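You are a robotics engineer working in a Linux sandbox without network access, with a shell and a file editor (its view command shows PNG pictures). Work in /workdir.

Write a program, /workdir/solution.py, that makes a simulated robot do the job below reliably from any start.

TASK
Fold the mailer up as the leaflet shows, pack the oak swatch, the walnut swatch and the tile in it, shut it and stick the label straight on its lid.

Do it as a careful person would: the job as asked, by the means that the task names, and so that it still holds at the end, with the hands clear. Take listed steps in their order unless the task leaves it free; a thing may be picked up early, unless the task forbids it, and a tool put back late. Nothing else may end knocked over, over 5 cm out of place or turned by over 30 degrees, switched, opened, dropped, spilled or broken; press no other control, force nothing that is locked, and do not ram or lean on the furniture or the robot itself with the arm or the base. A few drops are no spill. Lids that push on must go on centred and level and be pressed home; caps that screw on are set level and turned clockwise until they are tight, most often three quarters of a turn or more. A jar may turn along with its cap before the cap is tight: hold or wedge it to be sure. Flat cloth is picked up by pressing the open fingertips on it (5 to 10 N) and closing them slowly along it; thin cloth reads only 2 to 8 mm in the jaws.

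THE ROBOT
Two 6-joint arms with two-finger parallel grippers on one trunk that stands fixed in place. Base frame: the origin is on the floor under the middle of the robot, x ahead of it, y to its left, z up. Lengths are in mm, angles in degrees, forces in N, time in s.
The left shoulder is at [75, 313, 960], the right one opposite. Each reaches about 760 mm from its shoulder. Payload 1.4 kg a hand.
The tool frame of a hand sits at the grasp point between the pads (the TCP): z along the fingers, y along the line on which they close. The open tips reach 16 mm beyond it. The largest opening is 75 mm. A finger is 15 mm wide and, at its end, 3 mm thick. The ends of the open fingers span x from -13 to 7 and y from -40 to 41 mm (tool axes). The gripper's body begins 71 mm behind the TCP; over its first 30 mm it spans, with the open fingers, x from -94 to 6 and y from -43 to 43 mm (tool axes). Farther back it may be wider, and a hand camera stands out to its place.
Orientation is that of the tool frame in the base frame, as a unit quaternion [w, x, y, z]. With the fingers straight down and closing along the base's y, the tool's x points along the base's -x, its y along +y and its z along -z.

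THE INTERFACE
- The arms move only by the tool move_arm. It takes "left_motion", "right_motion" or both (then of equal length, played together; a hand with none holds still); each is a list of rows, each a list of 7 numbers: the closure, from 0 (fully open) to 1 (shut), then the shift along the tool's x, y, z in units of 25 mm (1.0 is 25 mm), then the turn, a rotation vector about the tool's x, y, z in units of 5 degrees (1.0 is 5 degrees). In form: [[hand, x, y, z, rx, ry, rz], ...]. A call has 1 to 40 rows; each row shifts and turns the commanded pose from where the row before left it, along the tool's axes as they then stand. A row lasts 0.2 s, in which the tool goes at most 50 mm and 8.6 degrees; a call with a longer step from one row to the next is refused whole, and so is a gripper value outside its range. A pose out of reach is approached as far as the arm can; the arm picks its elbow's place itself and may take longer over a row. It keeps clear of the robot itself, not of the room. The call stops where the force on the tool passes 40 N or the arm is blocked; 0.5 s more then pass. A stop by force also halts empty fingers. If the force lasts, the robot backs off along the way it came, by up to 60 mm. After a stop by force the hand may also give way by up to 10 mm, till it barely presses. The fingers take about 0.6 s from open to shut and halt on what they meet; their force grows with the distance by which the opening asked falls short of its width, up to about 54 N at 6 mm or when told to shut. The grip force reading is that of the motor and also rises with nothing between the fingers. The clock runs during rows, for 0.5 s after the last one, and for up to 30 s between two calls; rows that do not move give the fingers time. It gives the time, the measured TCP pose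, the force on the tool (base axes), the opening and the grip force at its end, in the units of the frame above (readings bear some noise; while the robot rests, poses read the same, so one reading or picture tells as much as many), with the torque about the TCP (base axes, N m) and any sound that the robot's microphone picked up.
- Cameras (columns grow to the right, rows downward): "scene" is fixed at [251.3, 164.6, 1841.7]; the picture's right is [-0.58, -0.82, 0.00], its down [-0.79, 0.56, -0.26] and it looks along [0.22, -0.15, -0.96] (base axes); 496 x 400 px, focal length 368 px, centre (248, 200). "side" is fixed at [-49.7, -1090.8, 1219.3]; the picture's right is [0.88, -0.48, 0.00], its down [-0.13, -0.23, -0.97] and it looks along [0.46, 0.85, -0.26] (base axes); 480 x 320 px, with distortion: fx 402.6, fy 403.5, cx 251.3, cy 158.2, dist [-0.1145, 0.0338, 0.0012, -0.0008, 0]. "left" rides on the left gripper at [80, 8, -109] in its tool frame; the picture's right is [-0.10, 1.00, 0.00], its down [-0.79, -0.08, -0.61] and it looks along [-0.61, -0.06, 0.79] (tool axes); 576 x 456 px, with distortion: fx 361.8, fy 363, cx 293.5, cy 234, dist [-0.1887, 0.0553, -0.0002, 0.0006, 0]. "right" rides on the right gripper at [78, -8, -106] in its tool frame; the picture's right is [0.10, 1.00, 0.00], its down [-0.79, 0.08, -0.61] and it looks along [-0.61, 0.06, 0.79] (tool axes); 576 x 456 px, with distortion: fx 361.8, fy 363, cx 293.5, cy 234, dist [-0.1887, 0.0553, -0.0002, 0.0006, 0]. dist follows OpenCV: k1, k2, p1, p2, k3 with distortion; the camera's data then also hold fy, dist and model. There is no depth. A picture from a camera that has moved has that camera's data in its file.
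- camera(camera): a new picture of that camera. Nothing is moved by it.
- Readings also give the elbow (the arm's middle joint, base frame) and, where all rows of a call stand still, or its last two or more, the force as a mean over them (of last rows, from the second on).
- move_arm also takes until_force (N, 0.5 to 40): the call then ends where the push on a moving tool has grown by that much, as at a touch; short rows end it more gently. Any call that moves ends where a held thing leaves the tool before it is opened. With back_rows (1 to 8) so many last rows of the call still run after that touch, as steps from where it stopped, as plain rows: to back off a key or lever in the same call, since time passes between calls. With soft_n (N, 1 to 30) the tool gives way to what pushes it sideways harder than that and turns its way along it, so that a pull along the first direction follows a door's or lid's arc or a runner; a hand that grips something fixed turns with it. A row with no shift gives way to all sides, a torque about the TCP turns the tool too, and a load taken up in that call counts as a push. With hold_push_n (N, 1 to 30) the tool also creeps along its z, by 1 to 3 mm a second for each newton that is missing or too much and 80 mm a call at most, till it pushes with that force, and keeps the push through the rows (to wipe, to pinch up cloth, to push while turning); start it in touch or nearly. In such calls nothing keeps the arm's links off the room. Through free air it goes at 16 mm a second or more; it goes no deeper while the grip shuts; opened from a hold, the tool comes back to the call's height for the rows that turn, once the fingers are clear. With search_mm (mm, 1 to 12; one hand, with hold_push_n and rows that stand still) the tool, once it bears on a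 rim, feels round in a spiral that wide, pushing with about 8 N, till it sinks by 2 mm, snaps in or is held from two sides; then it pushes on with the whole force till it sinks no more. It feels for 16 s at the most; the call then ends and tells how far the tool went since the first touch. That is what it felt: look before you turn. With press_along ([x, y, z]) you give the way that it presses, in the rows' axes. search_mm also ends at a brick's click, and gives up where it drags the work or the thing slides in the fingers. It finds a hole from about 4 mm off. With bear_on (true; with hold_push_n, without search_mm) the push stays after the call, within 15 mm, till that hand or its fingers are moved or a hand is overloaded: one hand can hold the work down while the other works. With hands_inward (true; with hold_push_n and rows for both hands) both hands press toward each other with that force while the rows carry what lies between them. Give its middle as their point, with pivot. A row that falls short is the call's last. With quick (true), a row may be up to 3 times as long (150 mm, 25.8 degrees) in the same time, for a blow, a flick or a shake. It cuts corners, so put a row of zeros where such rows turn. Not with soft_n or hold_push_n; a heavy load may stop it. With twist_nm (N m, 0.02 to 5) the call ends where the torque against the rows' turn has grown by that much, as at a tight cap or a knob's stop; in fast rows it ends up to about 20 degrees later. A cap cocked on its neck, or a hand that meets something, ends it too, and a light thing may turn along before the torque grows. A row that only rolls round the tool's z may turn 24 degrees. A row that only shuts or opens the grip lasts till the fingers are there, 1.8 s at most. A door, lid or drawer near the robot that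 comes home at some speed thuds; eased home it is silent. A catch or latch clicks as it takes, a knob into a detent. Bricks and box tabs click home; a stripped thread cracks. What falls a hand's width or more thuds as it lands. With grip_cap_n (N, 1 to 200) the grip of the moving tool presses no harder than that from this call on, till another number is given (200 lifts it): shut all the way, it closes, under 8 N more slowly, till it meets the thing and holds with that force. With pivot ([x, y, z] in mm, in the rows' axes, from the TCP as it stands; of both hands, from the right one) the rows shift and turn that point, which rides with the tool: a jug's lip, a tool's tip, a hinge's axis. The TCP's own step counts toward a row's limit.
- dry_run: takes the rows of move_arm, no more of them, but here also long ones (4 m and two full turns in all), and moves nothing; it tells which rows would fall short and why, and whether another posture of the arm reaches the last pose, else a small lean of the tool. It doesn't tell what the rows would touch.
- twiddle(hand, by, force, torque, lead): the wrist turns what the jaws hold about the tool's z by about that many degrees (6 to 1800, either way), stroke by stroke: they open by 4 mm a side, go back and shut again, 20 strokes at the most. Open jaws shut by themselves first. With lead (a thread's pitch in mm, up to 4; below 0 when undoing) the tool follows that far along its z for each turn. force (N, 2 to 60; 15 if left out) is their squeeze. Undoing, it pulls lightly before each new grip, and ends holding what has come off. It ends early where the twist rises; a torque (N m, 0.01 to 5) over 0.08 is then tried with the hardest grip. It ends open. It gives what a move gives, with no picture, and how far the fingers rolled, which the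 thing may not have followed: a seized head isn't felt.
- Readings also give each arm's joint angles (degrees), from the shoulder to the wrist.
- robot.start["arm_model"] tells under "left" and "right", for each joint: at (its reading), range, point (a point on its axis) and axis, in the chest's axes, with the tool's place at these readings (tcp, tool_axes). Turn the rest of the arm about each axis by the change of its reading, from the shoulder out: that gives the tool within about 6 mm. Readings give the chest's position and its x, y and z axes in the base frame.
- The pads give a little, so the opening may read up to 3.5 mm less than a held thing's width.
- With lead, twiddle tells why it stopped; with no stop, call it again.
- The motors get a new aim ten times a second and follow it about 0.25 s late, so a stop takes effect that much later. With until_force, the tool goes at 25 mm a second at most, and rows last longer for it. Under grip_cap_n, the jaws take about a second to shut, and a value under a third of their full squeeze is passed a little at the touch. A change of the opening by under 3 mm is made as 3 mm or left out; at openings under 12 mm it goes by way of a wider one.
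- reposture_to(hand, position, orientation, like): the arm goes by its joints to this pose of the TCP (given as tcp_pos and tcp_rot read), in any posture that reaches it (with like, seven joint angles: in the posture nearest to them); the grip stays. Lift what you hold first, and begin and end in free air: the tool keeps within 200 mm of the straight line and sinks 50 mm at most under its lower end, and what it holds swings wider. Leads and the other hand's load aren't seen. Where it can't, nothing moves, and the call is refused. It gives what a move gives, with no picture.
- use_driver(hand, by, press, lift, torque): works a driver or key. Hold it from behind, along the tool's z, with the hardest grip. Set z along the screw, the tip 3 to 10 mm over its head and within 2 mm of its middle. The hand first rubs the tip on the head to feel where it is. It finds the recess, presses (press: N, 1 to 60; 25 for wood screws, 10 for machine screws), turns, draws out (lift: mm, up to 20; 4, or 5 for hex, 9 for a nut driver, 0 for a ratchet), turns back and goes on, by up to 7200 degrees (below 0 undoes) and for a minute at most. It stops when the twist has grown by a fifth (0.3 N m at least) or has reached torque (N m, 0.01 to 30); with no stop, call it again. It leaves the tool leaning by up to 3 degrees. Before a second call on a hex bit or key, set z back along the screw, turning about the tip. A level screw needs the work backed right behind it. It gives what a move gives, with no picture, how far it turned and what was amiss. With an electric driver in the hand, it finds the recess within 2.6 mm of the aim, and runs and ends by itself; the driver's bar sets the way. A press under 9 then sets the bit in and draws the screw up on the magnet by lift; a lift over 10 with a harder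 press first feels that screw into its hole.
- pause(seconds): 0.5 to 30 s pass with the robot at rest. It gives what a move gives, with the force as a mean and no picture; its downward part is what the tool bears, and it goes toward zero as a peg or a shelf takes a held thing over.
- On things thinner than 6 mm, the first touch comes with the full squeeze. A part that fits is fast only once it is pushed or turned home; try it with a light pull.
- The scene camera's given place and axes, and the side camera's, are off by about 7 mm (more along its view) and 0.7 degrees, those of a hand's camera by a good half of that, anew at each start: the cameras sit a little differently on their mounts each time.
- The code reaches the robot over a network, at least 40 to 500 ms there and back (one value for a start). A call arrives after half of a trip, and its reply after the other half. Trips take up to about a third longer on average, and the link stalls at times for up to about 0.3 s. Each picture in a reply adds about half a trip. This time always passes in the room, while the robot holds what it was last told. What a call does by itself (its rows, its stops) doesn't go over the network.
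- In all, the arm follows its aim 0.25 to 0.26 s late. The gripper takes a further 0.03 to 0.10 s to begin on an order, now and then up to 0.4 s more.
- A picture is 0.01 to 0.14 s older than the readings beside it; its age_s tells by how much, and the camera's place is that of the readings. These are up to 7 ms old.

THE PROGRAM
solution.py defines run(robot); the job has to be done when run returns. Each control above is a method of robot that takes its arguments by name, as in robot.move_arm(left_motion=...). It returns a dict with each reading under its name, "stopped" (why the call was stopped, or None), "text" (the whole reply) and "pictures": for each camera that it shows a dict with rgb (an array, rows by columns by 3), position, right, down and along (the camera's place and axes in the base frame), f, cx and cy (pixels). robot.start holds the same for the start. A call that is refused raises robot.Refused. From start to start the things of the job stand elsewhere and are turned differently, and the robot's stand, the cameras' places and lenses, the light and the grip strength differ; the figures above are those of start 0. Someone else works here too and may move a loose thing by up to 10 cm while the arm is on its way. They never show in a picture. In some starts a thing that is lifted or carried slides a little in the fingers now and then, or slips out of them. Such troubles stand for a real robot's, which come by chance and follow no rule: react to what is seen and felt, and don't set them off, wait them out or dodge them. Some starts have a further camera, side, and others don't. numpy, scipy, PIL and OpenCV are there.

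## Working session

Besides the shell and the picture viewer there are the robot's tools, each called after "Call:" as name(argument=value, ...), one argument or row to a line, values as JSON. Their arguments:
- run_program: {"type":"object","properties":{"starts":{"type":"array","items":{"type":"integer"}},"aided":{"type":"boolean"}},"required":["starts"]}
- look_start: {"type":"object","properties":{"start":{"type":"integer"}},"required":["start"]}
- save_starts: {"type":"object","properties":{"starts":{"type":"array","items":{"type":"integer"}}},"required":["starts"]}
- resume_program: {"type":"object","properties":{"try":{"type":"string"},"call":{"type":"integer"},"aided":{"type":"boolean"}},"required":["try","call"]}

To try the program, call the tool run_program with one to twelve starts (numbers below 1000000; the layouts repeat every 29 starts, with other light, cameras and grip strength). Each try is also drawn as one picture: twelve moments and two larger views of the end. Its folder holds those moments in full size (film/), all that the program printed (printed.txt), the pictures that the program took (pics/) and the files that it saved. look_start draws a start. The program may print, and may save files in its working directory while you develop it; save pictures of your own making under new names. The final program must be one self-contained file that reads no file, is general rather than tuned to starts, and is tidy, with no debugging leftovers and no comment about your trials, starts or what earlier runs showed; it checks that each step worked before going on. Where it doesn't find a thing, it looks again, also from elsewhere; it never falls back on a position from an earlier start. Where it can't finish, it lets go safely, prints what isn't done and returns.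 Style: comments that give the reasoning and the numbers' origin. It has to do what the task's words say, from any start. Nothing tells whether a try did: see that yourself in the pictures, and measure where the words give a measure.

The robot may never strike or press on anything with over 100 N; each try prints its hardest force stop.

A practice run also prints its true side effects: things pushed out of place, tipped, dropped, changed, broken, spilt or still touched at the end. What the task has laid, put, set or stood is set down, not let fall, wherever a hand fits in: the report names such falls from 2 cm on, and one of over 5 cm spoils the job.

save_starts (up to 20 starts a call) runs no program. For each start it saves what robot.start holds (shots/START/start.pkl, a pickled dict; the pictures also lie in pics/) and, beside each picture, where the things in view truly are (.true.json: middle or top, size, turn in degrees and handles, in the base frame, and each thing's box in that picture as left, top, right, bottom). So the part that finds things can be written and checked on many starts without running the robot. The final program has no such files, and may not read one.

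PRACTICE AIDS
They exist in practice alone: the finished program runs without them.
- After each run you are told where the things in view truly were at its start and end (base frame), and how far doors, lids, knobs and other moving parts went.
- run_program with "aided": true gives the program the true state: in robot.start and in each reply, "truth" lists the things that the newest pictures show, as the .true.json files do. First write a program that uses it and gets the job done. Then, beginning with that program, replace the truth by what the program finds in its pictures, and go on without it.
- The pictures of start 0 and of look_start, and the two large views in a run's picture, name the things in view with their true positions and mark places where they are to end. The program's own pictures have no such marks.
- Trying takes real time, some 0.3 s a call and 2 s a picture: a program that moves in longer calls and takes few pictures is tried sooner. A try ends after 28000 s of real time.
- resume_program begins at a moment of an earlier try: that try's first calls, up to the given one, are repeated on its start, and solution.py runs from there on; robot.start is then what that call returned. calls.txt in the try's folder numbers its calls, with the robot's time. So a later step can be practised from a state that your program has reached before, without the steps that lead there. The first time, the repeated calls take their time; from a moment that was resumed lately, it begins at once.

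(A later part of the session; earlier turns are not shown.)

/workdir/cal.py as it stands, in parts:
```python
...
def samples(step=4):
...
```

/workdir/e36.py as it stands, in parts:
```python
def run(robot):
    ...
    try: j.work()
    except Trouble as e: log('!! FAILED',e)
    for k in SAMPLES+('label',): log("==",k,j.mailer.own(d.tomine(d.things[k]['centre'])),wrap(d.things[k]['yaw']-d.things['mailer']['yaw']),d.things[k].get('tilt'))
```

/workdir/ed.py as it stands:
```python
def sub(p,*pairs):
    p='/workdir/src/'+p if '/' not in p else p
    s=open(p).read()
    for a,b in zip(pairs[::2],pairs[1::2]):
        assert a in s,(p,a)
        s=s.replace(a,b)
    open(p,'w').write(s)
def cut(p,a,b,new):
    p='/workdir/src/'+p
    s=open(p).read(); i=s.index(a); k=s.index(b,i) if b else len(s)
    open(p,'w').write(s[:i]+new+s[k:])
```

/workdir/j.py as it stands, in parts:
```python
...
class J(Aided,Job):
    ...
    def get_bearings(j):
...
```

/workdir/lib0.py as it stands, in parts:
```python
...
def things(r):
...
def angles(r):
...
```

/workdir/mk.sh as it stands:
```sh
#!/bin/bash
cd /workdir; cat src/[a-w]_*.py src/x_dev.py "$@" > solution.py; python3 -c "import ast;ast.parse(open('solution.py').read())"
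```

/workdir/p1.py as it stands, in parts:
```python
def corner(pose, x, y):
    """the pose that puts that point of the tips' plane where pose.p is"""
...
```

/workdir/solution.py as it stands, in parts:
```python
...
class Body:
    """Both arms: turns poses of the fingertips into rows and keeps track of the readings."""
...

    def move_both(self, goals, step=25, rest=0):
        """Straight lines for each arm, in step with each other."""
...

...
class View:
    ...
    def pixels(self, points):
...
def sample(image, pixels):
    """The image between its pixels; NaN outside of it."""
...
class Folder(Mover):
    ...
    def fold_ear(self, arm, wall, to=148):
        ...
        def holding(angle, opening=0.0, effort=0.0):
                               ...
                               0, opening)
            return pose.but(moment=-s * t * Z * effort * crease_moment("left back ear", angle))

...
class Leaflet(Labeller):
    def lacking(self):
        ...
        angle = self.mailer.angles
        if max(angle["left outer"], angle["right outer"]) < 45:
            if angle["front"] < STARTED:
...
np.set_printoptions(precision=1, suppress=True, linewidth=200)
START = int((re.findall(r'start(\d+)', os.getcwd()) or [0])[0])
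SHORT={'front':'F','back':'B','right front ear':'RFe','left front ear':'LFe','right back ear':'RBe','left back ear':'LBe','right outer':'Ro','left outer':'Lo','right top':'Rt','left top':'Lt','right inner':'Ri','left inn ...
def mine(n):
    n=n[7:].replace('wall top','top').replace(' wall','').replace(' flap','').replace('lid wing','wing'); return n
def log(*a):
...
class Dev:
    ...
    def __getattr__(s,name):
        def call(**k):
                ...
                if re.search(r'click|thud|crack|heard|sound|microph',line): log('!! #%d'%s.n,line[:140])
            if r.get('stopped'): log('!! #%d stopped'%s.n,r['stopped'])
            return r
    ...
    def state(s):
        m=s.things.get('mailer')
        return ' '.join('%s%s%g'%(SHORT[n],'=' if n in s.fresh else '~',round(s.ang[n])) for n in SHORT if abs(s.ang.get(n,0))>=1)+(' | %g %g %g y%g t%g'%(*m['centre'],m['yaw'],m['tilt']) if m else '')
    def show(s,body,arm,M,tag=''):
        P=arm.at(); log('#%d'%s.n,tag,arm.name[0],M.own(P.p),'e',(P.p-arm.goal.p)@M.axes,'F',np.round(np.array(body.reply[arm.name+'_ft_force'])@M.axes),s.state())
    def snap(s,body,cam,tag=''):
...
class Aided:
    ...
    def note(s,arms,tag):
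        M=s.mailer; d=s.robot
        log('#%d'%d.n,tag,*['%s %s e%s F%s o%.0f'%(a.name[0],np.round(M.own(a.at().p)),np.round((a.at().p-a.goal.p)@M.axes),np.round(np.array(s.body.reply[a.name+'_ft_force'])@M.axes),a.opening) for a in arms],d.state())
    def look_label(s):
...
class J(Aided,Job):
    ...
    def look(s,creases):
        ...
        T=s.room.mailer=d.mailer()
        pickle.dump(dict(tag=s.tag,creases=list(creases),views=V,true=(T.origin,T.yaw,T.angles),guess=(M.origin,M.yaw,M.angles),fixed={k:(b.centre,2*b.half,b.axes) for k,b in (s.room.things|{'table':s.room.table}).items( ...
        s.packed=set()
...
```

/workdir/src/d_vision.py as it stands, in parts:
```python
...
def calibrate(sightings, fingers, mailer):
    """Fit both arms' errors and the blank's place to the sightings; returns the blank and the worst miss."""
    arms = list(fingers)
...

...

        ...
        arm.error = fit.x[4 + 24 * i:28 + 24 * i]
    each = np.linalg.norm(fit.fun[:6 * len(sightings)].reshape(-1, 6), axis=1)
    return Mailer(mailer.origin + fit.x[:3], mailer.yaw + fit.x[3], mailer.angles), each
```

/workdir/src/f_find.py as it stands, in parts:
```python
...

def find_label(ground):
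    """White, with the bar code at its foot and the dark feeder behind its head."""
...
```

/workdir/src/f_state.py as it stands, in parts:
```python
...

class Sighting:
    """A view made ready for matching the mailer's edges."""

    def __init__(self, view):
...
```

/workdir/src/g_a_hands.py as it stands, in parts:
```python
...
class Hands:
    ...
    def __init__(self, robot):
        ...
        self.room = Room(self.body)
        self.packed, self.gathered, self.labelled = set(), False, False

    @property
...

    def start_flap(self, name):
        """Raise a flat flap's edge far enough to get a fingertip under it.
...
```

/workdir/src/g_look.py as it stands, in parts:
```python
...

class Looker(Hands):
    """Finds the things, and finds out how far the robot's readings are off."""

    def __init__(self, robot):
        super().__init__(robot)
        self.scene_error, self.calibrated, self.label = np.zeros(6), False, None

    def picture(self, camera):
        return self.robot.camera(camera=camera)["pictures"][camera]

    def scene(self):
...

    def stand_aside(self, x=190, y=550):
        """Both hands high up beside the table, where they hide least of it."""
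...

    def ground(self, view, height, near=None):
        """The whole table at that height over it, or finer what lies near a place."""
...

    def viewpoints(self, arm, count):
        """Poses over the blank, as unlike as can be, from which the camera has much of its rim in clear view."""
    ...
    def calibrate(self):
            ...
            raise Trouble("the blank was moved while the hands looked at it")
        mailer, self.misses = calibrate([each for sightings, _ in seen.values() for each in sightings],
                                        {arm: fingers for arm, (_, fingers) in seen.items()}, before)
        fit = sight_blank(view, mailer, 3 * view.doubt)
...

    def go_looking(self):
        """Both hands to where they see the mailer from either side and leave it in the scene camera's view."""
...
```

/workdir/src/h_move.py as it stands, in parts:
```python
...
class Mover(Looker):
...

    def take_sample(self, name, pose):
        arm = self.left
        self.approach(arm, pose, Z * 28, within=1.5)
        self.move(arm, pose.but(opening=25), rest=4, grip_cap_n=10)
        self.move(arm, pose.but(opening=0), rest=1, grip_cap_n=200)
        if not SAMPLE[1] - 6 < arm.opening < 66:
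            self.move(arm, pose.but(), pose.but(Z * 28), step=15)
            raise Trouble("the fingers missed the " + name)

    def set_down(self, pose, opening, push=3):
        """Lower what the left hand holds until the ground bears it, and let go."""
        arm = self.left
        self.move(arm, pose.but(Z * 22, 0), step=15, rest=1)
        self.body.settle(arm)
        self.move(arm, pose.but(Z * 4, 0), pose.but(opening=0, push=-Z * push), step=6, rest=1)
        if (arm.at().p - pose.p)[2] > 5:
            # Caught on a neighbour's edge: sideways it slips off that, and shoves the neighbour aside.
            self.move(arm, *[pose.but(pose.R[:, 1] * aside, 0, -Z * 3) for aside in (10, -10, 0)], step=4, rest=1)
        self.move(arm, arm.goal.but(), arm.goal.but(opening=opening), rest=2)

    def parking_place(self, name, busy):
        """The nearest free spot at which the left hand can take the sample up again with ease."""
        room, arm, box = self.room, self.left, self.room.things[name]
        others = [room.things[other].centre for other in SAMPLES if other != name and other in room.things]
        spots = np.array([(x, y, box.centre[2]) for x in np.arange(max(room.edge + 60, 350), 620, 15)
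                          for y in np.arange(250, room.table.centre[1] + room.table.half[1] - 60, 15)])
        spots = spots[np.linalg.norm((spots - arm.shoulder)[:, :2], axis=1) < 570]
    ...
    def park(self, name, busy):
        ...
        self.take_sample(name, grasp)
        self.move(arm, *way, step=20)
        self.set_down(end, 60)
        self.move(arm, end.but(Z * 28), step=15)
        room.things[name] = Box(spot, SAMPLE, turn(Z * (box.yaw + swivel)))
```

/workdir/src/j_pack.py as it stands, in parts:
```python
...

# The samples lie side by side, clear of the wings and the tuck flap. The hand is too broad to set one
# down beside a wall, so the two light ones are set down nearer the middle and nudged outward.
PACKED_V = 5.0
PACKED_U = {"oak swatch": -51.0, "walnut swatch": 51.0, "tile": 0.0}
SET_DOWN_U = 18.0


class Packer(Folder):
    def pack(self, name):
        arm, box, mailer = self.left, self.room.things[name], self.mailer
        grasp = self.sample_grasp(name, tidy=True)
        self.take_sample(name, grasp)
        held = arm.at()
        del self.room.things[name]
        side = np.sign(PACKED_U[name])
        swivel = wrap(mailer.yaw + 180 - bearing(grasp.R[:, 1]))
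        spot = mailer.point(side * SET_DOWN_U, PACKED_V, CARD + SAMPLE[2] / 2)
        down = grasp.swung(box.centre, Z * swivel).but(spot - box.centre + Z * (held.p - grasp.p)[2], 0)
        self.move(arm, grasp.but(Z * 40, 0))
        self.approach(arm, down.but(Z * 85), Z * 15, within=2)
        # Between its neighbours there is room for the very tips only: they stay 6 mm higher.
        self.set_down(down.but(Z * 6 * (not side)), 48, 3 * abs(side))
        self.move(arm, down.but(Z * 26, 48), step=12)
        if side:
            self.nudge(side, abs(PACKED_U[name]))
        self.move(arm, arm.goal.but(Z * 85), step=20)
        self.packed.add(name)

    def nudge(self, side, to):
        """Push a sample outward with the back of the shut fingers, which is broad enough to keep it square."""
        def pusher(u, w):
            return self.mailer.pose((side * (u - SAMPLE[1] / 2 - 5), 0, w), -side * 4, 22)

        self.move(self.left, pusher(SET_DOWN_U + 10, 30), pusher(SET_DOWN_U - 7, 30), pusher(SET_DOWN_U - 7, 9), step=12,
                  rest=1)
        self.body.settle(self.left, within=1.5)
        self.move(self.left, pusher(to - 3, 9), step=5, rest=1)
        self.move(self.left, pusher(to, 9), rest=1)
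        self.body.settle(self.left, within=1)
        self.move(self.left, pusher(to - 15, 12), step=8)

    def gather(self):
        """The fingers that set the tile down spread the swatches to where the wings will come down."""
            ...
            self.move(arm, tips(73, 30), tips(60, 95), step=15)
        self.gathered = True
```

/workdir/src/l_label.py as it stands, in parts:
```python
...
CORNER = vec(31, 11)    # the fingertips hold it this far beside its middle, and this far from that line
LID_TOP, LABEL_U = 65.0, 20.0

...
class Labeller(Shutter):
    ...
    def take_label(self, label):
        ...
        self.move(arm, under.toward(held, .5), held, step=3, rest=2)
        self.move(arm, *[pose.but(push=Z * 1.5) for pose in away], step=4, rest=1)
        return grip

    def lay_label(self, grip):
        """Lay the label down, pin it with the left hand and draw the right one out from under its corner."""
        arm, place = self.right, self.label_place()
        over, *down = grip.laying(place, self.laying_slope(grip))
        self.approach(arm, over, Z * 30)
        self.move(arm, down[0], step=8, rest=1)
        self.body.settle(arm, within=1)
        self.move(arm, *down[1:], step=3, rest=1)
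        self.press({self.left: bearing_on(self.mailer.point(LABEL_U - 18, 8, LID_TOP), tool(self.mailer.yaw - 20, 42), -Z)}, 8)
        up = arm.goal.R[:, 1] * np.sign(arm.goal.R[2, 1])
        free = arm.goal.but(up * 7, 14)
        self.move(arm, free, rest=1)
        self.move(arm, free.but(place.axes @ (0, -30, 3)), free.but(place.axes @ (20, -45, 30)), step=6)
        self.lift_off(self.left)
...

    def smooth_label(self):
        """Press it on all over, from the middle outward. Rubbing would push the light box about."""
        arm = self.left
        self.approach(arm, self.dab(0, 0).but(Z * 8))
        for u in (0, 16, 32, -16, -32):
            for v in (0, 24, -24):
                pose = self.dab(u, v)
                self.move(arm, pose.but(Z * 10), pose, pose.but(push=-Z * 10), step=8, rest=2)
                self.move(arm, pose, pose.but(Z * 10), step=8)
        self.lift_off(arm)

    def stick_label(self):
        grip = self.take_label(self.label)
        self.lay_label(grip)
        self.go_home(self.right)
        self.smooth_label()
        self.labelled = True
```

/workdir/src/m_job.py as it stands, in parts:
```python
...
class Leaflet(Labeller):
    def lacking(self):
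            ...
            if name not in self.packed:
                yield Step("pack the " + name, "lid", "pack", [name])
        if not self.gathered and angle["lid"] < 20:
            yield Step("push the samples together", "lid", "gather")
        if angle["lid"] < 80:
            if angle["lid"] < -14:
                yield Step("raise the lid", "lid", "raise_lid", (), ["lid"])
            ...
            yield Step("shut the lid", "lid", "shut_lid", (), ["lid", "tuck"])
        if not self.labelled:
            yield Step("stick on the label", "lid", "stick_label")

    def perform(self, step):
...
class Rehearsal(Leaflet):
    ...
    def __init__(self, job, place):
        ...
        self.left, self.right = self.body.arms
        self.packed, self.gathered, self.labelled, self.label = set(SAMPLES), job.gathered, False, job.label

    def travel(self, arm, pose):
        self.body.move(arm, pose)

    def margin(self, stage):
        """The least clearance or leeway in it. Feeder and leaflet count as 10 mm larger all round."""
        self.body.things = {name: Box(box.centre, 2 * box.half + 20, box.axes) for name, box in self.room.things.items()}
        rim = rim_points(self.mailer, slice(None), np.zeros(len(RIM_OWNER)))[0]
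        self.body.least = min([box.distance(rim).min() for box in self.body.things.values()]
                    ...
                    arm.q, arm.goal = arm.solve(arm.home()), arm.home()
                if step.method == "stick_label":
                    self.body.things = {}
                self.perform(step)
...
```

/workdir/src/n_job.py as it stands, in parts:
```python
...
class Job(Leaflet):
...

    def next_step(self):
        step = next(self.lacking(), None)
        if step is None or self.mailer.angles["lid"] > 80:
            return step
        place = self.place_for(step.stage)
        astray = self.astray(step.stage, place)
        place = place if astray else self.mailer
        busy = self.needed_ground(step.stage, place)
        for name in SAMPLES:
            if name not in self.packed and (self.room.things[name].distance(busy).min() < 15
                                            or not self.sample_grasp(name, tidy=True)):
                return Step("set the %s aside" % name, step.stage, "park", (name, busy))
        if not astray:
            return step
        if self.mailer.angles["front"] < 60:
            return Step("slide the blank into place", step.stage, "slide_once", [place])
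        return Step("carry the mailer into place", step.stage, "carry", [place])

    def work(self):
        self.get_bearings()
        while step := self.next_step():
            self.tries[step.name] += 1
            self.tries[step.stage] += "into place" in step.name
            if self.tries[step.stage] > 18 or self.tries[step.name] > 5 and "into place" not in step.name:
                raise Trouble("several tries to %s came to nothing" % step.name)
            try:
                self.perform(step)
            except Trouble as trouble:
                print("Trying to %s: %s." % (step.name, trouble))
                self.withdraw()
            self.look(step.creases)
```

```bash
cd /workdir && python3 - <<'E'
from ed import *
# ---------------- Hands
sub('g_a_hands.py','''        self.packed, self.gathered, self.labelled = set(), False, False
''','''        self.packed = {}        # name: Box, in the mailer's axes, of each sample that lies in it
        self.done = set()       # the steps that leave nothing to be seen
        self.taken_from = None  # the grasp in which the left hand took the sample that it holds
        self.label_grip = None  # how the right hand holds the label
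''')
# ---------------- Looker
cut('g_look.py','class Looker','    def picture','''class Looker(Hands):
    """Finds the things, and finds out how far the robot's readings are off."""

    def __init__(self, robot):
        super().__init__(robot)
        self.scene_error, self.calibrated = np.zeros(6), False
        self.label, self.laid = None, None      # Boxes of the label: on the feeder, and on the lid
        self.unchecked = False                  # whether the mailer is to be looked at before a hand goes down to it

''')
cut('g_look.py','    def stand_aside','    def ground(','''    def stand_aside(self, x, y):
        """Both hands high up beside the table, where they hide least of it."""
        tracks = {}
        for arm in self.body.arms:
            arm.goal, arm.trim = Pose((x, arm.side * y, 990), tool(0), FULL_OPENING), np.zeros(6)
            tracks[arm] = [(q, FULL_OPENING) for q in self.body.between(arm, arm.joints(*arm.aim), arm.solve(arm.goal))]
        self.body.play(tracks, rest=1)

    def survey(self):
        """Table, flat blank, leaflet, feeder and samples. What the arms hide shows once they stand elsewhere."""
        room = self.room
        room.things, room.mailer, self.label = {}, None, None
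        for place in ASIDE:
            self.stand_aside(*place)
            view, z = self.scene(), room.top if room.table else TABLE_TOP
            if not room.mailer:
                table, blank = find_table(view, z), find_blank(view, z)
                if not table or not blank:
                    continue
                room.table, room.mailer = table, fit_flat(view, blank)
                far_strip = Box(table.centre + (220, 0, 180), (260, TABLE[1], 320))
                room.things["leaflet"] = find_leaflet(view, table, room.mailer) or far_strip
            self.spot_missing(view)
            if not self.missing():
                break
        if not room.mailer:
            raise Trouble("the flat mailer is nowhere to be seen")

    def missing(self):
        return ([name for name in SAMPLES if name not in self.room.things and name not in self.packed]
                + ["label"] * (not self.label and not self.label_grip and not self.laid))

    def spot_missing(self, view):
        for name in self.missing()[::-1]:
            self.spot_label(view) if name == "label" else self.spot_sample(view, name)

''')
sub('g_look.py','''

class Looker(Hands):''','''
ASIDE = ((190, 550), (170, 330), (60, 600))     # x and y of the left hand; the right one stands opposite
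LID_TOP = 65.0


class Looker(Hands):''')
cut('g_look.py','    def ground(','    def viewpoints','''    def ground(self, view, height):
        """The whole table, at that height over it."""
        table = self.room.table
        return Ground(view, vec(*table.centre[:2], self.room.top + height), table.half[:2] + 20, 3.5)

    def spot_label(self, view):
        """Put the feeder down in the room if the view shows the label on it."""
        label, score = find_label(self.ground(view, FEEDER[2] - 1))
        if score > .62 and np.abs(self.mailer.own(label.centre)).max() > 120:
            self.label = label = fit_top(view, whiteness(view), label, (5, 3, 2)) or label
            self.room.things["feeder"] = Box(label.centre + label.axes @ (0, FEEDER_BEHIND, 1 - FEEDER[2] / 2), FEEDER,
                                             label.axes)

    def spot_sample(self, view, name):
        """Put the sample down in the room if the view shows it lying on the table."""
        room, ground = self.room, self.ground(view, SAMPLE[2])
        fixed = {key: box for key, box in room.things.items() if key not in SAMPLES}
        box, score = find_sample(ground, name, ground.bare(room.table, self.mailer, fixed))
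        if score > (.35 if isinstance(view, HandView) and name == "tile" else .5):
            likeness = sample_likeness(view.warmth - view.table_warmth, view.grey / view.table_grey, name)
            room.things[name] = fit_top(view, view.masked(likeness), box, (5, 3)) or box

''')
sub('g_look.py','mailer, self.misses = calibrate([each for sightings, _ in seen.values() for each in sightings],\n                                        {arm','mailer = calibrate([each for sightings, _ in seen.values() for each in sightings],\n                           {arm')
sub('d_vision.py','''    each = np.linalg.norm(fit.fun[:6 * len(sightings)].reshape(-1, 6), axis=1)
    return Mailer(mailer.origin + fit.x[:3], mailer.yaw + fit.x[3], mailer.angles), each''','''    return Mailer(mailer.origin + fit.x[:3], mailer.yaw + fit.x[3], mailer.angles)''','''returns the blank and the worst miss."""''','''returns the blank."""''')
sub('f_find.py','def find_label(ground):','''def whiteness(view):
    return view.masked(ramp(view.grey / view.table_grey, 1.0, 1.4))


def find_label(ground):''')
cut('g_look.py','    def go_looking',None,'''    def get_bearings(self):
        for tries_left in (2, 1, 0):
            self.survey()
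            try:
                self.calibrate()
                break
            except Trouble:
                if not tries_left:
                    raise
                self.withdraw()
        self.survey()
        self.look(())

    def view_from(self, arm, place, target, heading=None):
        """Take a hand to where its camera sees the target. False if there is no way."""
        pose = self.aimed(vec(*place), target, heading)
        try:
            self.room.travel(arm, pose.but(opening=0) if arm is self.right and self.label_grip else pose)
        except Trouble:
            return False
        return True

    def go_looking(self):
        """Both hands to where they see the mailer from either side and leave it in the scene camera's view."""
        waiting = list(self.body.arms)
        for _ in range(3):
            waiting = [arm for arm in waiting if not self.view_from(arm, (330, 260 * arm.side, 980), self.middle())]
            if len(waiting) == 2 or waiting and _:
                self.withdraw()

    def middle(self):
        return self.mailer.point(0, 15, 30)

    def close_views(self):
        views = []
        for arm in self.body.arms[:1 + (not self.label_grip)]:
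            if self.view_from(arm, self.middle() + (-45, 95 * arm.side, 215), self.middle(), -25 * arm.side):
                views.append(self.hand_view(arm))
                self.view_from(arm, (330, 260 * arm.side, 980), self.middle())
        return views

    def look(self, bent):
        """Find out where everything is now. bent names the creases that the hands have been at."""
        self.go_looking()
        views = [self.scene()] + [self.hand_view(arm) for arm in self.body.arms]
        expected, open_box = self.mailer, len(latched(self.mailer)) == 12 and self.mailer.angles["lid"] < 20
        self.room.mailer, share = fit_mailer(views, expected, bent, range(-30, 31, 3))
        if bent or open_box or share < SURE:
            views += self.close_views()
            self.room.mailer, share = fit_mailer(views, self.mailer, bent, [0])
        if share < SURE:
            again = fit_mailer(views, expected, CREASES, range(0, 360, 6))
            self.room.mailer, share = max((self.mailer, share), again, key=lambda each: each[1])
        if share < .55:
            raise Trouble("the mailer doesn't lie on its floor, or can't be made out")
        if self.mailer.angles["lid"] < 20:
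            self.spot_samples(views)
        if self.mailer.angles["lid"] > 80:
            self.spot_laid_label(views[0])
        if not self.label_grip and not self.laid:
            self.spot_label(views[0])

    def spot_samples(self, views):
        """A sample that doesn't show is taken to be hidden where it was; that is checked before it is gripped."""
        mailer = self.mailer
        for name in SAMPLES:
            box, score = find_packed(views, mailer, name) if len(latched(mailer)) == 12 else (None, 0)
            if score > .33:
                self.packed[name] = Box(mailer.own(box.centre), SAMPLE, mailer.axes.T @ box.axes)
                self.room.things.pop(name, None)
            else:
                self.spot_sample(views[0], name)
                if name in self.room.things:
                    self.packed.pop(name, None)

    def spot_laid_label(self, view):
        label, score = find_label(Ground(view, self.mailer.point(0, 0, LID_TOP), (150, 150), 2))
        if score > .55 and np.abs(self.mailer.own(label.centre)).max() < 90:
            self.laid = fit_top(view, whiteness(view), label, (5, 3, 2)) or label

    def search(self):
        """Look for what is missing: with the hands out of the scene camera's way, then with their own cameras."""
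        room = self.room
        for x, y in ASIDE:
            for arm in self.body.arms:
                self.view_from(arm, (x, arm.side * y, 1010), vec(room.edge + 150, arm.side * 380, room.top))
            for view in (self.scene(), self.hand_view(self.left), self.hand_view(self.right)):
                self.spot_missing(view)
            if not self.missing():
                return
        raise Trouble("the %s is nowhere to be seen" % self.missing()[0])

    def travel(self, arm, pose):
        """Someone may move the mailer while a hand is on its way to it."""
        self.room.travel(arm, pose)
        if self.unchecked:
            self.unchecked, view = False, self.scene()
            sightings = [Sighting(view)]
            here, other = (refine(sightings, start, CREASES, reaches) for start, reaches in (
                (self.mailer, (3, 2)), (place_mailer(view, self.mailer, range(-30, 31, 3)), (12, 8, 5, 3))))
            if strokes_between(self.mailer, other) > .1 and merit(sightings, other) > merit(sightings, here) + 100:
                self.room.mailer = other
                raise Trouble("the mailer has been moved")

    def withdraw(self):
        """After a mishap: set down a sample that is still held, let go of the card, and back away."""
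        self.unchecked = False
        for arm in self.body.arms:
            self.body.anchor(arm)
        if self.taken_from and self.left.opening > SAMPLE[1] - 6:
            with suppress(Trouble):
                self.travel(self.left, self.taken_from.but(Z * 40, 0))
                self.set_down(self.taken_from.but(opening=0), 60)
        self.taken_from = None
        for arm in self.body.arms:
            here = arm.at().but(opening=0 if arm is self.right and self.label_grip else min(arm.opening + 25, FULL_OPENING))
            if here.p[2] < self.room.top + 220:
                ways = [[here, here.back(50), here.back(50).but(Z * 30)], [here, here.but(Z * 50)], [here]]
                way = next(way for way in ways if len(way) == 1 or all(arm.solve(pose, spare=1) is not None for pose in way))
                with suppress(Trouble):
                    self.body.move(arm, here, rest=2, grip_cap_n=200)
                    self.body.move(arm, *way, step=12)
''')
sub('f_state.py','''

class Sighting:''','''SURE = .72          # a good fit finds 80 to 95 % of the rim that should show


class Sighting:''')
# set_down moves to Hands
s=open('src/h_move.py').read(); a=s.index('    def set_down'); b=s.index('    def parking_place'); blk=s[a:b]; open('src/h_move.py','w').write(s[:a]+s[b:])
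sub('g_a_hands.py','    def start_flap',blk.replace('''        self.move(arm, arm.goal.but(), arm.goal.but(opening=opening), rest=2)
''','''        self.move(arm, arm.goal.but(), arm.goal.but(opening=opening), rest=2)
        self.taken_from = None
''')+'    def start_flap')
cut('h_move.py','    def take_sample','    def parking_place','''    def take_sample(self, name, pose):
        """Someone may have moved it while the hand was on its way, so look once more from just above it."""
        arm, box = self.left, self.room.things[name]
        self.travel(arm, pose.but(Z * 28))
        seen, score = find_sample(Ground(self.hand_view(arm), box.centre + Z * SAMPLE[2] / 2, (80, 80), 2), name, True)
        there = score > .25 and norm(seen.centre - box.centre) < 14 and abs(wrap(seen.yaw - box.yaw, 180)) < 20
        # If the scene camera has found it at the same place once again, that counts.
        if not there and norm(self.doubted.get(name, 0) - box.centre) > 5:
            self.doubted[name] = box.centre
            del self.room.things[name]
            raise Trouble("the %s has been moved" % name)
        self.move(arm, pose, step=15, rest=1)
        self.body.settle(arm, within=1.5)
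        self.move(arm, pose.but(opening=25), rest=4, grip_cap_n=10)
        self.move(arm, pose.but(opening=0), rest=1, grip_cap_n=200)
        del self.room.things[name]
        if not SAMPLE[1] - 6 < arm.opening < 66:
            self.move(arm, pose.but(), pose.but(Z * 28), step=15)
            raise Trouble("the fingers missed the " + name)
        self.taken_from = pose

    def check_held(self, name):
        if self.left.opening < SAMPLE[1] - 8:
            raise Trouble("the %s slipped out of the fingers" % name)

''')
sub('h_move.py','''        self.move(arm, *way, step=20)
        self.set_down''','''        self.move(arm, *way, step=20)
        self.check_held(name)
        self.set_down''')
sub('g_look.py','''        self.unchecked = False                  #''','''        self.doubted = {}                       # name: the place at which the hand's camera missed a sample
        self.unchecked = False                  #''')
# ---------------- packing
cut('j_pack.py','# The samples lie','    def gather','''# The samples lie side by side, clear of the wings and the tuck flap. The hand is too broad to set one
# down beside a wall, so the two light ones are set down nearer the middle and nudged outward.
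PACKED_V, SET_DOWN_U, OUTERMOST_U = 5.0, 18.0, 73.5


class Packer(Folder):
    def free_side(self):
        """Where the next swatch goes (-1: left)."""
        return -np.sign(sum(box.centre[0] for box in self.packed.values()) or 1)

    def pack(self, name):
        arm, box, mailer = self.left, self.room.things[name], self.mailer
        grasp = self.sample_grasp(name, tidy=True)
        self.take_sample(name, grasp)
        held = arm.at()
        side = self.free_side() * (name != "tile")
        swivel = wrap(mailer.yaw + 180 - bearing(grasp.R[:, 1]))
        spot = vec(side * SET_DOWN_U, PACKED_V, CARD + SAMPLE[2] / 2)
        down = grasp.swung(box.centre, Z * swivel).but(mailer.point(*spot) - box.centre + Z * (held.p - grasp.p)[2], 0)
        self.move(arm, grasp.but(Z * 40, 0))
        self.check_held(name)
        self.approach(arm, down.but(Z * 85), Z * 15, within=2)
        self.check_held(name)
        # Between its neighbours there is room for the very tips only: they stay 6 mm higher.
        self.set_down(down.but(Z * 6 * (not side)), 48, 3 * abs(side))
        self.packed[name] = Box(spot, SAMPLE, turn(Z * 90))
        self.move(arm, down.but(Z * 26, 48), step=12)
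        if side:
            self.nudge(name)
        else:
            self.move(arm, arm.goal.but(Z * 85), step=20)

    def nudge(self, name):
        """Push a swatch outward with the back of the shut fingers, which is broad enough to keep it square."""
        arm, box = self.left, self.packed[name]
        side, half = np.sign(box.centre[0] or 1), np.abs(box.axes[0]) @ box.half

        def pusher(edge, w):
            """Against the swatch when its inner edge is that far out."""
            return self.mailer.pose((side * (edge - 5), np.clip(box.centre[1] - 5, -10, 5), w), -side * 4, 22)

        start, to = abs(box.centre[0]) - half, OUTERMOST_U - 2 * half
        if self.mailer.own(arm.at().p)[2] > WALL:
            self.approach(arm, pusher(start, 85), Z * 15, within=2)
        self.move(arm, pusher(start + 10, 30), pusher(start - 7, 30), pusher(start - 7, 9), step=12, rest=1)
        self.body.settle(arm, within=1.5)
        self.move(arm, pusher(to - 3, 9), step=5, rest=1)
        self.move(arm, pusher(to, 9), rest=1)
        self.body.settle(arm, within=1)
        self.move(arm, pusher(to - 15, 12), step=8)
        self.move(arm, arm.goal.but(Z * 85), step=20)
        self.packed[name] = Box(vec(side * (to + half), *box.centre[1:]), SAMPLE, box.axes)
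        self.done.add(name + " nudged")

''')
sub('j_pack.py','self.gathered = True','self.done.add("gathered")')
# ---------------- label
sub('l_label.py','LID_TOP, LABEL_U = 65.0, 20.0','LABEL_U = 20.0')
sub('l_label.py','''        self.move(arm, *[pose.but(push=Z * 1.5) for pose in away], step=4, rest=1)
        return grip
''','''        self.label_grip = grip
        self.move(arm, *[pose.but(push=Z * 1.5) for pose in away], step=4, rest=1)

    def label_slip(self, grip, slope):
        """By what shift and turn the label in the jaws is off. It sticks out of them, drooping by about 7 degrees."""
        held, view = self.right.at(), self.scene()
        flat = turn(Z * (bearing(held.R @ grip.holding(self.label_place(), slope).R.T @ self.mailer.axes[:, 0])))
        axes = flat @ turn(X * (7 - slope))
        hanging = Box(held.p + axes @ (-grip.end * CORNER[0], CORNER[1] - PEEL_EDGE, 0), LABEL, axes)
        seen = fit_top(view, whiteness(view), hanging, (7, 5, 3, 2))
        if seen:
            return seen.centre - hanging.centre, wrap(seen.yaw - hanging.yaw)
        on_feeder, self.label = self.label, None
        self.spot_label(view)
        if self.label:
            self.label_grip = None
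            raise Trouble("the label has stayed on the feeder")
        self.label = on_feeder
        return np.zeros(3), 0
''','''    def lay_label(self, grip):
        """Lay the label down, pin it with the left hand and draw the right one out from under its corner."""
        arm, place = self.right, self.label_place()
        over, *down = grip.laying(place, self.laying_slope(grip))
        self.approach(arm, over, Z * 30)
''','''    def lay_label(self, grip):
        """Lay the label down, pin it with the left hand and draw the right one out from under its corner."""
        arm, place = self.right, self.label_place()
        slope = self.laying_slope(grip) or 35
        self.approach(arm, grip.laying(place, slope)[0], Z * 30)
        shift, swivel = self.label_slip(grip, slope)
        # Up to 3 degrees and 5 mm of what is seen may be due to the droop.
        swivel, shift = swivel * (abs(swivel) > 3), shift * (norm(shift) > 5)
        _, *down = grip.laying(Box(place.centre - shift, LABEL, turn(-Z * swivel) @ place.axes), slope)
''','''        self.move(arm, free, rest=1)
''','''        self.label_grip = self.label = None
        self.move(arm, free, rest=1)
''')
cut('l_label.py','    def dab',None,'''    def smooth_label(self):
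        """Press it on all over, from the middle outward. Rubbing would push the light box about."""
        arm, label = self.left, self.laid or self.label_place()

        def dab(u, v):
            return bearing_on(label.centre + label.axes @ (u, v, 0), tool(self.mailer.yaw + 45, 24), -Z)

        self.approach(arm, dab(0, 0).but(Z * 8))
        for u, v in product((0, 16, 32, -16, -32), (0, 24, -24)):
            pose = dab(u, v)
            self.move(arm, pose.but(Z * 10), pose, pose.but(push=-Z * 10), step=8, rest=2)
            self.move(arm, pose, pose.but(Z * 10), step=8)
        self.lift_off(arm)
        self.done.add("smoothed")

    def stick_label(self):
        if not self.label_grip:
            self.take_label(self.label)
        self.lay_label(self.label_grip)
''')
sub('g_look.py','''            self.laid = fit_top(view, whiteness(view), label, (5, 3, 2)) or label
''','''            square = Box(label.centre, LABEL, turn(Z * (self.mailer.yaw + wrap(label.yaw - self.mailer.yaw, 90))))
            self.laid = fit_top(view, whiteness(view), square, (5, 3, 2)) or square
''')
# ---------------- steps
sub('m_job.py','''                yield Step("pack the " + name, "lid", "pack", [name])
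        if not self.gathered and angle["lid"] < 20:
''','''                yield Step("pack the " + name, "lid", "pack", [name])
            elif "tile" not in self.packed and name + " nudged" not in self.done:
                yield Step("push the %s outward" % name, "lid", "nudge", [name])
        if "gathered" not in self.done and angle["lid"] < 20:
''','''        if not self.labelled:
            yield Step("stick on the label", "lid", "stick_label")
''','''        if not self.laid:
            yield Step("lay the label on the lid", "lid", "stick_label")
        if "smoothed" not in self.done:
            yield Step("press the label on", "lid", "smooth_label")
''','''        self.packed, self.gathered, self.labelled, self.label = set(SAMPLES), job.gathered, False, job.label
''','''        self.packed, self.done = dict.fromkeys(SAMPLES), set(job.done)
        self.label, self.laid, self.label_grip = job.label, None, None
''','''        self.body.move(arm, pose)

''','''        self.body.move(arm, pose)

    def label_slip(self, grip, slope):
        return np.zeros(3), 0

''','''                if step.method == "stick_label":
''','''                if "label" in step.name:
''')
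cut('n_job.py','    def next_step',None,'''    def next_step(self):
        step = next(self.lacking(), None)
        if step and self.missing():
            self.search()
        if step is None or self.mailer.angles["lid"] > 80:
            return step
        place = self.place_for(step.stage)
        astray = self.astray(step.stage, place)
        place = place if astray else self.mailer
        busy = self.needed_ground(step.stage, place)
        for name in SAMPLES:
            if name not in self.packed and (self.room.things[name].distance(busy).min() < 15
                                            or not self.sample_grasp(name, tidy=True)):
                return Step("set the %s aside" % name, step.stage, "park", (name, busy))
        if not astray:
            return step
        if self.mailer.angles["front"] < 60:
            return Step("slide the blank into place", step.stage, "slide_once", [place])
        return Step("carry the mailer into place", step.stage, "carry", [place])

    def work(self):
        self.get_bearings()
        while step := self.next_step():
            self.tries[step.name] += 1
            self.tries[step.stage] += "into place" in step.name
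            if self.tries[step.stage] > 18 or self.tries[step.name] > 6 and "into place" not in step.name:
                raise Trouble("several tries to %s came to nothing" % step.name)
            self.unchecked = step.method not in ("park", "pack", "stick_label")
            try:
                self.perform(step)
            except (Trouble, self.robot.Refused) as trouble:
                print("Trying to %s: %s." % (step.name, trouble))
                self.withdraw()
            self.look(step.creases)


def run(robot):
    job = Job(robot)
    try:
        job.work()
        print("The mailer is packed, shut and labelled.")
    except (Trouble, robot.Refused) as trouble:
        print("Giving up: %s." % trouble)
        if job.mailer:
            job.withdraw()
            job.go_looking()
            print("Not done:", "; ".join(step.name for step in job.lacking()))
''')
E
head -30 src/a_geom.py; grep -n "def wrap" -A3 src/a_geom.py; cat mk2.sh; sed -n '/def yaw/,+2p' src/e_shape.py
```

```text
import re
from collections import Counter, namedtuple
from copy import copy
from itertools import product

import numpy as np
import cv2
from scipy.optimize import least_squares
from scipy.stats import siegelslopes

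# ---------------------------------------------------------------- geometry
# Lengths in mm, angles in degrees, forces in N.

X, Y, Z = np.eye(3)


class Trouble(Exception):
    """A step that could not be done."""


def vec(*numbers):
    return np.array(numbers, float)


def norm(v):
    return float(np.linalg.norm(v))


def unit(v):
    return np.asarray(v, float) / norm(v)
45:def wrap(angle, period=360):
46-    return (angle + period / 2) % period - period / 2
47-
48-
#!/bin/bash
# mock all layouts on two processes
cd /workdir; export OMP_NUM_THREADS=1 OPENBLAS_NUM_THREADS=1; j=$1; shift; L=(${@:-$(seq 0 28)}); A=(); B=(); for i in ${!L[@]}; do if ((i%2)); then B+=(${L[i]}); else A+=(${L[i]}); fi; done
python3 mock2.py $j ${A[@]} > /tmp/a.txt 2>&1 & [ ${#B[@]} -gt 0 ] && python3 mock2.py $j ${B[@]} > /tmp/b.txt 2>&1 || echo -n > /tmp/b.txt.x; wait; [ ${#B[@]} -eq 0 ] && echo -n > /tmp/b.txt; cat /tmp/a.txt /tmp/b.txt | grep -v "^[a-z].*: " | sort -n -s | cut -c1-330
    def yaw(self):
        return bearing(self.axes[:, 0])
```

```bash
cd /workdir && python3 - <<'E'
from ed import *
sub('a_geom.py','from copy import copy\n','from contextlib import suppress\nfrom copy import copy\n')
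sub('g_look.py','''ASIDE = ((190, 550), (170, 330), (60, 600))     # x and y of the left hand; the right one stands opposite
''','''# x and y of the left hand (the right one stands opposite), and how much of a thing may then still be hidden
ASIDE = ((190, 550, .05), (170, 330, .15), (60, 600, .5))
''','''        for place in ASIDE:
            self.stand_aside(*place)
''','''        for x, y, hidden in ASIDE:
            self.stand_aside(x, y)
''','''            self.spot_missing(view)
            if not self.missing():
                break''','''            self.spot_missing(view, hidden)
            if not self.missing():
                break''','''    def spot_missing(self, view):
        for name in self.missing()[::-1]:
            self.spot_label(view) if name == "label" else self.spot_sample(view, name)
''','''    def spot_missing(self, view, hidden):
        if "label" in self.missing():
            self.spot_label(view, hidden)
        for name in SAMPLES:
            if name in self.missing():
                self.spot_sample(view, name, hidden)
''','def spot_label(self, view):','def spot_label(self, view, hidden=.05):',
'''        if score > .62 and np.abs(self.mailer.own(label.centre)).max() > 120:''','''        if score > .62 and hidden_share(view, label, 40) < hidden and norm(self.mailer.own(label.centre)) > 130:''',
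'def spot_sample(self, view, name):','def spot_sample(self, view, name, hidden=.05):',
'''        if score > (.35 if isinstance(view, HandView) and name == "tile" else .5):''','''        if score > .5 and hidden_share(view, box, 8) < hidden:''',
'''        for x, y in ASIDE:
            for arm''','''        for x, y, hidden in ASIDE:
            for arm''','''                self.spot_missing(view)
''','''                self.spot_missing(view, hidden)
''')
sub('f_find.py','def whiteness(view):','''def hidden_share(view, box, margin):
    """How much of the box's top, with a margin round it, the robot hides or the picture leaves out."""
    own = np.stack(np.meshgrid(np.linspace(-1, 1, 11), np.linspace(-1, 1, 11), [1]), -1) * (box.half + (margin, margin, 0))
    return np.isnan(sample(view.masked(view.grey), view.pixels(box.centre + own.reshape(-1, 3) @ box.axes.T))).mean()


def whiteness(view):''')
sub('l_label.py','self.spot_label(view)','self.spot_label(view, .5)')
E
cat > src/x_dev.py <<'E'

# ---------------------------------------------------------------- dev only
import os, pickle, time, sys, glob
np.set_printoptions(precision=1, suppress=True, linewidth=200)
START = int((re.findall(r'start(\d+)', os.getcwd()) or [0])[0])
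SHORT={'front':'F','back':'B','right front ear':'RFe','left front ear':'LFe','right back ear':'RBe','left back ear':'LBe','right outer':'Ro','left outer':'Lo','right top':'Rt','left top':'Lt','right inner':'Ri','left inner':'Li','lid':'lid','tuck':'tuck','right wing':'Rw','left wing':'Lw'}
def mine(n): return n[7:].replace('wall top','top').replace(' wall','').replace(' flap','').replace('lid wing','wing')
def log(*a):
    with open('log.txt','a') as f: f.write(' '.join(str(x) for x in a)+'\n')
def enc(x):
    if isinstance(x,dict): return {k:enc(v) for k,v in x.items()} if not isinstance(x,Counter) else x
    if isinstance(x,(Pose,Box,Mailer,LabelGrip)): return ('@',type(x).__name__,enc(x.__dict__))
    return x
def dec(x):
    if isinstance(x,dict) and not isinstance(x,Counter): return {k:dec(v) for k,v in x.items()}
    if isinstance(x,tuple) and len(x)==3 and isinstance(x[0],str) and x[0]=='@':
        o=object.__new__(globals()[x[1]]); o.__dict__.update(dec(x[2])); return o
    return x
class Dev:
    def __init__(s,robot):
        s.r=robot; s.start=robot.start; s.Refused=robot.Refused; s.n=0; s.things={}; s.ang={}; s.fresh=set(); s.c=None; s.take(robot.start)
    def take(s,r):
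        t=r.get('truth',[]); s.fresh=set()
        for x in (t.get('things',[]) if isinstance(t,dict) else t):
            s.things[x['name']]=x
            if x['name'].startswith('mailer ') and 'now' in x: s.ang[mine(x['name'])]=x['now']; s.fresh.add(mine(x['name']))
    def __getattr__(s,name):
        def call(**k):
            try: r=getattr(s.r,name)(**k)
            except s.Refused as e: log('!! refused',e); raise
            s.n+=1; s.take(r)
            for key,v in r.items():
                if 'reach' in key or key=='heard' and 'click' not in str(v): log('!! #%d'%s.n,key,str(v)[:160])
                elif key=='heard': log('#%d'%s.n,v)
            if r.get('stopped'): log('!! #%d stopped'%s.n,r['stopped'])
            return r
        return call
    def tomine(s,p):
        (o,y),(o2,y2)=s.c['true'],s.c['mine']; return o2+turn(Z*(y2-y))@(np.array(p,float)-o)
    def mailer(s):
        m=s.things['mailer']; return Mailer(s.tomine([*m['centre'][:2],740]),m['yaw']+s.c['mine'][1]-s.c['true'][1],s.ang)
    def state(s):
        m=s.things.get('mailer')
        return ' '.join('%s%s%g'%(SHORT[n],'=' if n in s.fresh else '~',round(s.ang[n])) for n in SHORT if abs(s.ang.get(n,0))>=1)+(' | %g %g %g y%g t%g'%(*m['centre'],m['yaw'],m['tilt']) if m else '')
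class J(Job):
    def __init__(s,robot):
        Job.__init__(s,Dev(robot)); s.tag='start'; s.V=[]; s.hook()
    def hook(s):
        play,settle,fit=Body.play,Body.settle,fit_mailer
        def logged(b,tracks,rest=0,patience=2,**o):
            r=play(b,tracks,rest,patience,**o); s.save(None)
            f=sys._getframe(1); names=[]
            while f and len(names)<9: names.append(f.f_code.co_name); f=f.f_back
            if 'travel' not in names and 'settle' not in names: s.note(tracks,[n for n in names if n not in('move','move_both','swing','logged')][0])
            return r
        def settled_(b,*arms,**o):
            r=settle(b,*arms,**o); s.note(arms,'settled'); return r
        def fitted(*a):
            r=fit(*a); s.share=r[1]; return r
        Body.play,Body.settle=logged,settled_; globals()['fit_mailer']=fitted
    def note(s,arms,tag):
        M=s.mailer; d=s.robot
        if M: log('#%d'%d.n,tag,*['%s %s e%s F%s o%.0f'%(a.name[0],np.round(M.own(a.at().p)),np.round((a.at().p-a.goal.p)@M.axes),np.round(np.array(s.body.reply[a.name+'_ft_force'])@M.axes),a.opening) for a in arms],d.state())
    def save(s,name):
        os.makedirs('st',exist_ok=True); d=s.robot
        pickle.dump(enc(dict(job={k:v for k,v in s.__dict__.items() if k not in('robot','body','left','right','room','V','last')},room={k:v for k,v in s.room.__dict__.items() if k!='body'},left=s.left.__dict__,right=s.right.__dict__,dev=dict(n=d.n,things=d.things,ang=d.ang,c=d.c))),open('st/%d%s.pkl'%(d.n,name or ''),'wb'))
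    def restore(s,run,call,start=None):
        F=sorted(glob.glob('/workdir/runs/%s_start%d/st/%d[._]*pkl'%(run,START if start is None else start,call))); x=dec(pickle.load(open(F[-1],'rb')))
        s.__dict__.update(x['job']); s.room.__dict__.update(x['room']); s.left.__dict__.update(x['left']); s.right.__dict__.update(x['right']); s.robot.__dict__.update(x['dev']); s.get_bearings=lambda:None
        return s
    def picture(s,camera):
        s.last=Job.picture(s,camera); return s.last
    def keep(s,cam,v):
        s.V.append(dict(cam=cam,data=s.last,eye=v.eye,axes=v.axes,hidden=np.packbits(v.hidden),n=s.robot.n)); return v
    def scene(s): return s.keep('scene',Job.scene(s))
    def hand_view(s,arm): return s.keep(arm.name,Job.hand_view(s,arm))
    def calibrate(s):
        d=s.robot; m=d.things.get('mailer'); Job.calibrate(s); s.V=[]
        if m: d.c=dict(true=(vec(*m['centre'][:2],740),m['yaw']),mine=(s.mailer.origin,m['yaw']+wrap(s.mailer.yaw-m['yaw'])))
        log('== cal',np.round(s.mailer.origin).astype(int),'y%.0f edge %.0f'%(s.mailer.yaw,s.room.edge))
    def perform(s,step):
        s.tag=step.method; log('>> #%d'%s.robot.n,step.name); s.V=[]
        try: Job.perform(s,step)
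        except Trouble as e: log('!! trouble #%d'%s.robot.n,e); raise
        finally:
            if s.V: pickle.dump(dict(views=s.V,raw=s.robot.things,c=s.robot.c),open('in_%03d_%s.pkl'%(s.robot.n,s.tag),'wb'))
    def search(s):
        log('!! search',s.missing()); Job.search(s)
    def label_slip(s,grip,slope):
        r=Job.label_slip(s,grip,slope); log('== slip',r[0]@s.mailer.axes,'%.1f'%r[1]); return r
    def look(s,bent):
        d=s.robot; G=s.mailer; s.V=[]; t=time.process_time(); s.share=0
        try: Job.look(s,bent)
        finally:
            M=s.mailer; T=d.mailer() if d.c else M; dy=d.c['mine'][1]-d.c['true'][1] if d.c else 0
            things={k:(d.tomine(x['centre']),x.get('yaw',0)+dy) for k,x in d.things.items() if k in SAMPLES+('label',)} if d.c else {}
            pickle.dump(dict(tag=s.tag,creases=list(bent),views=s.V,true=(T.origin,T.yaw,T.angles),fit=(M.origin,M.yaw,M.angles),guess=(G.origin,G.yaw,G.angles),raw=d.things,c=d.c,things=things),open('look_%03d_%s.pkl'%(d.n,s.tag),'wb'))
            err=['%s%+.0f'%(SHORT[k],M.angles[k]-T.angles[k]) for k in CREASES if abs(M.angles[k]-T.angles[k])>7 and k not in settled(M,())]
            if norm(M.origin-T.origin)>4 or abs(wrap(M.yaw-T.yaw))>2: err.append('pose%s%.0f'%(T.own(M.origin)[:2],wrap(M.yaw-T.yaw)))
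            for k,(c,y) in things.items():
                b=s.room.things.get(k) if k!='label' else s.laid or s.label
                if b and (norm((b.centre-c)[:2])>9 or abs(wrap(b.yaw-y,180))>8): err.append('%s%s%.0f'%(k[:3],np.round(b.centre-c)[:2],wrap(b.yaw-y,180)))
            if s.share<.8: err.append('share%.2f'%s.share)
            if s.tag in('pack','nudge','gather') and s.packed: err.append(' '.join('%s%s'%(k[0],np.round(b.centre[:2]).astype(int)) for k,b in s.packed.items() if s.tag=='gather' or k==list(s.packed)[-1]))
            if s.laid: err.append('laid%s%.1f'%(np.round(M.own(s.laid.centre)[:2]),wrap(s.laid.yaw-M.yaw)))
            log('look',s.tag,' '.join('%s=%.0f'%(SHORT[k],a) for k,a in M.angles.items() if abs(a)>=1),'| %.0f %.0f 0 y%.0f'%(*M.origin[:2],M.yaw),'off',G.own(M.origin)[:2],round(wrap(M.yaw-G.yaw),1))
            if err: log('!!',*err)
            s.save('_look')
def finish(j):
    try: j.work(); log('== DONE')
    except (Trouble,j.robot.Refused) as e:
        log('!! FAILED',e)
        if j.mailer: j.withdraw(); j.go_looking()
    log('== calls',j.robot.n,'cpu %.0f'%time.process_time())
def run(robot): finish(J(robot))
E
./mk.sh && python3 -c "
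import solution" && python3 -m pyflakes solution.py 2>/dev/null | head
```

```text
(no output)
```

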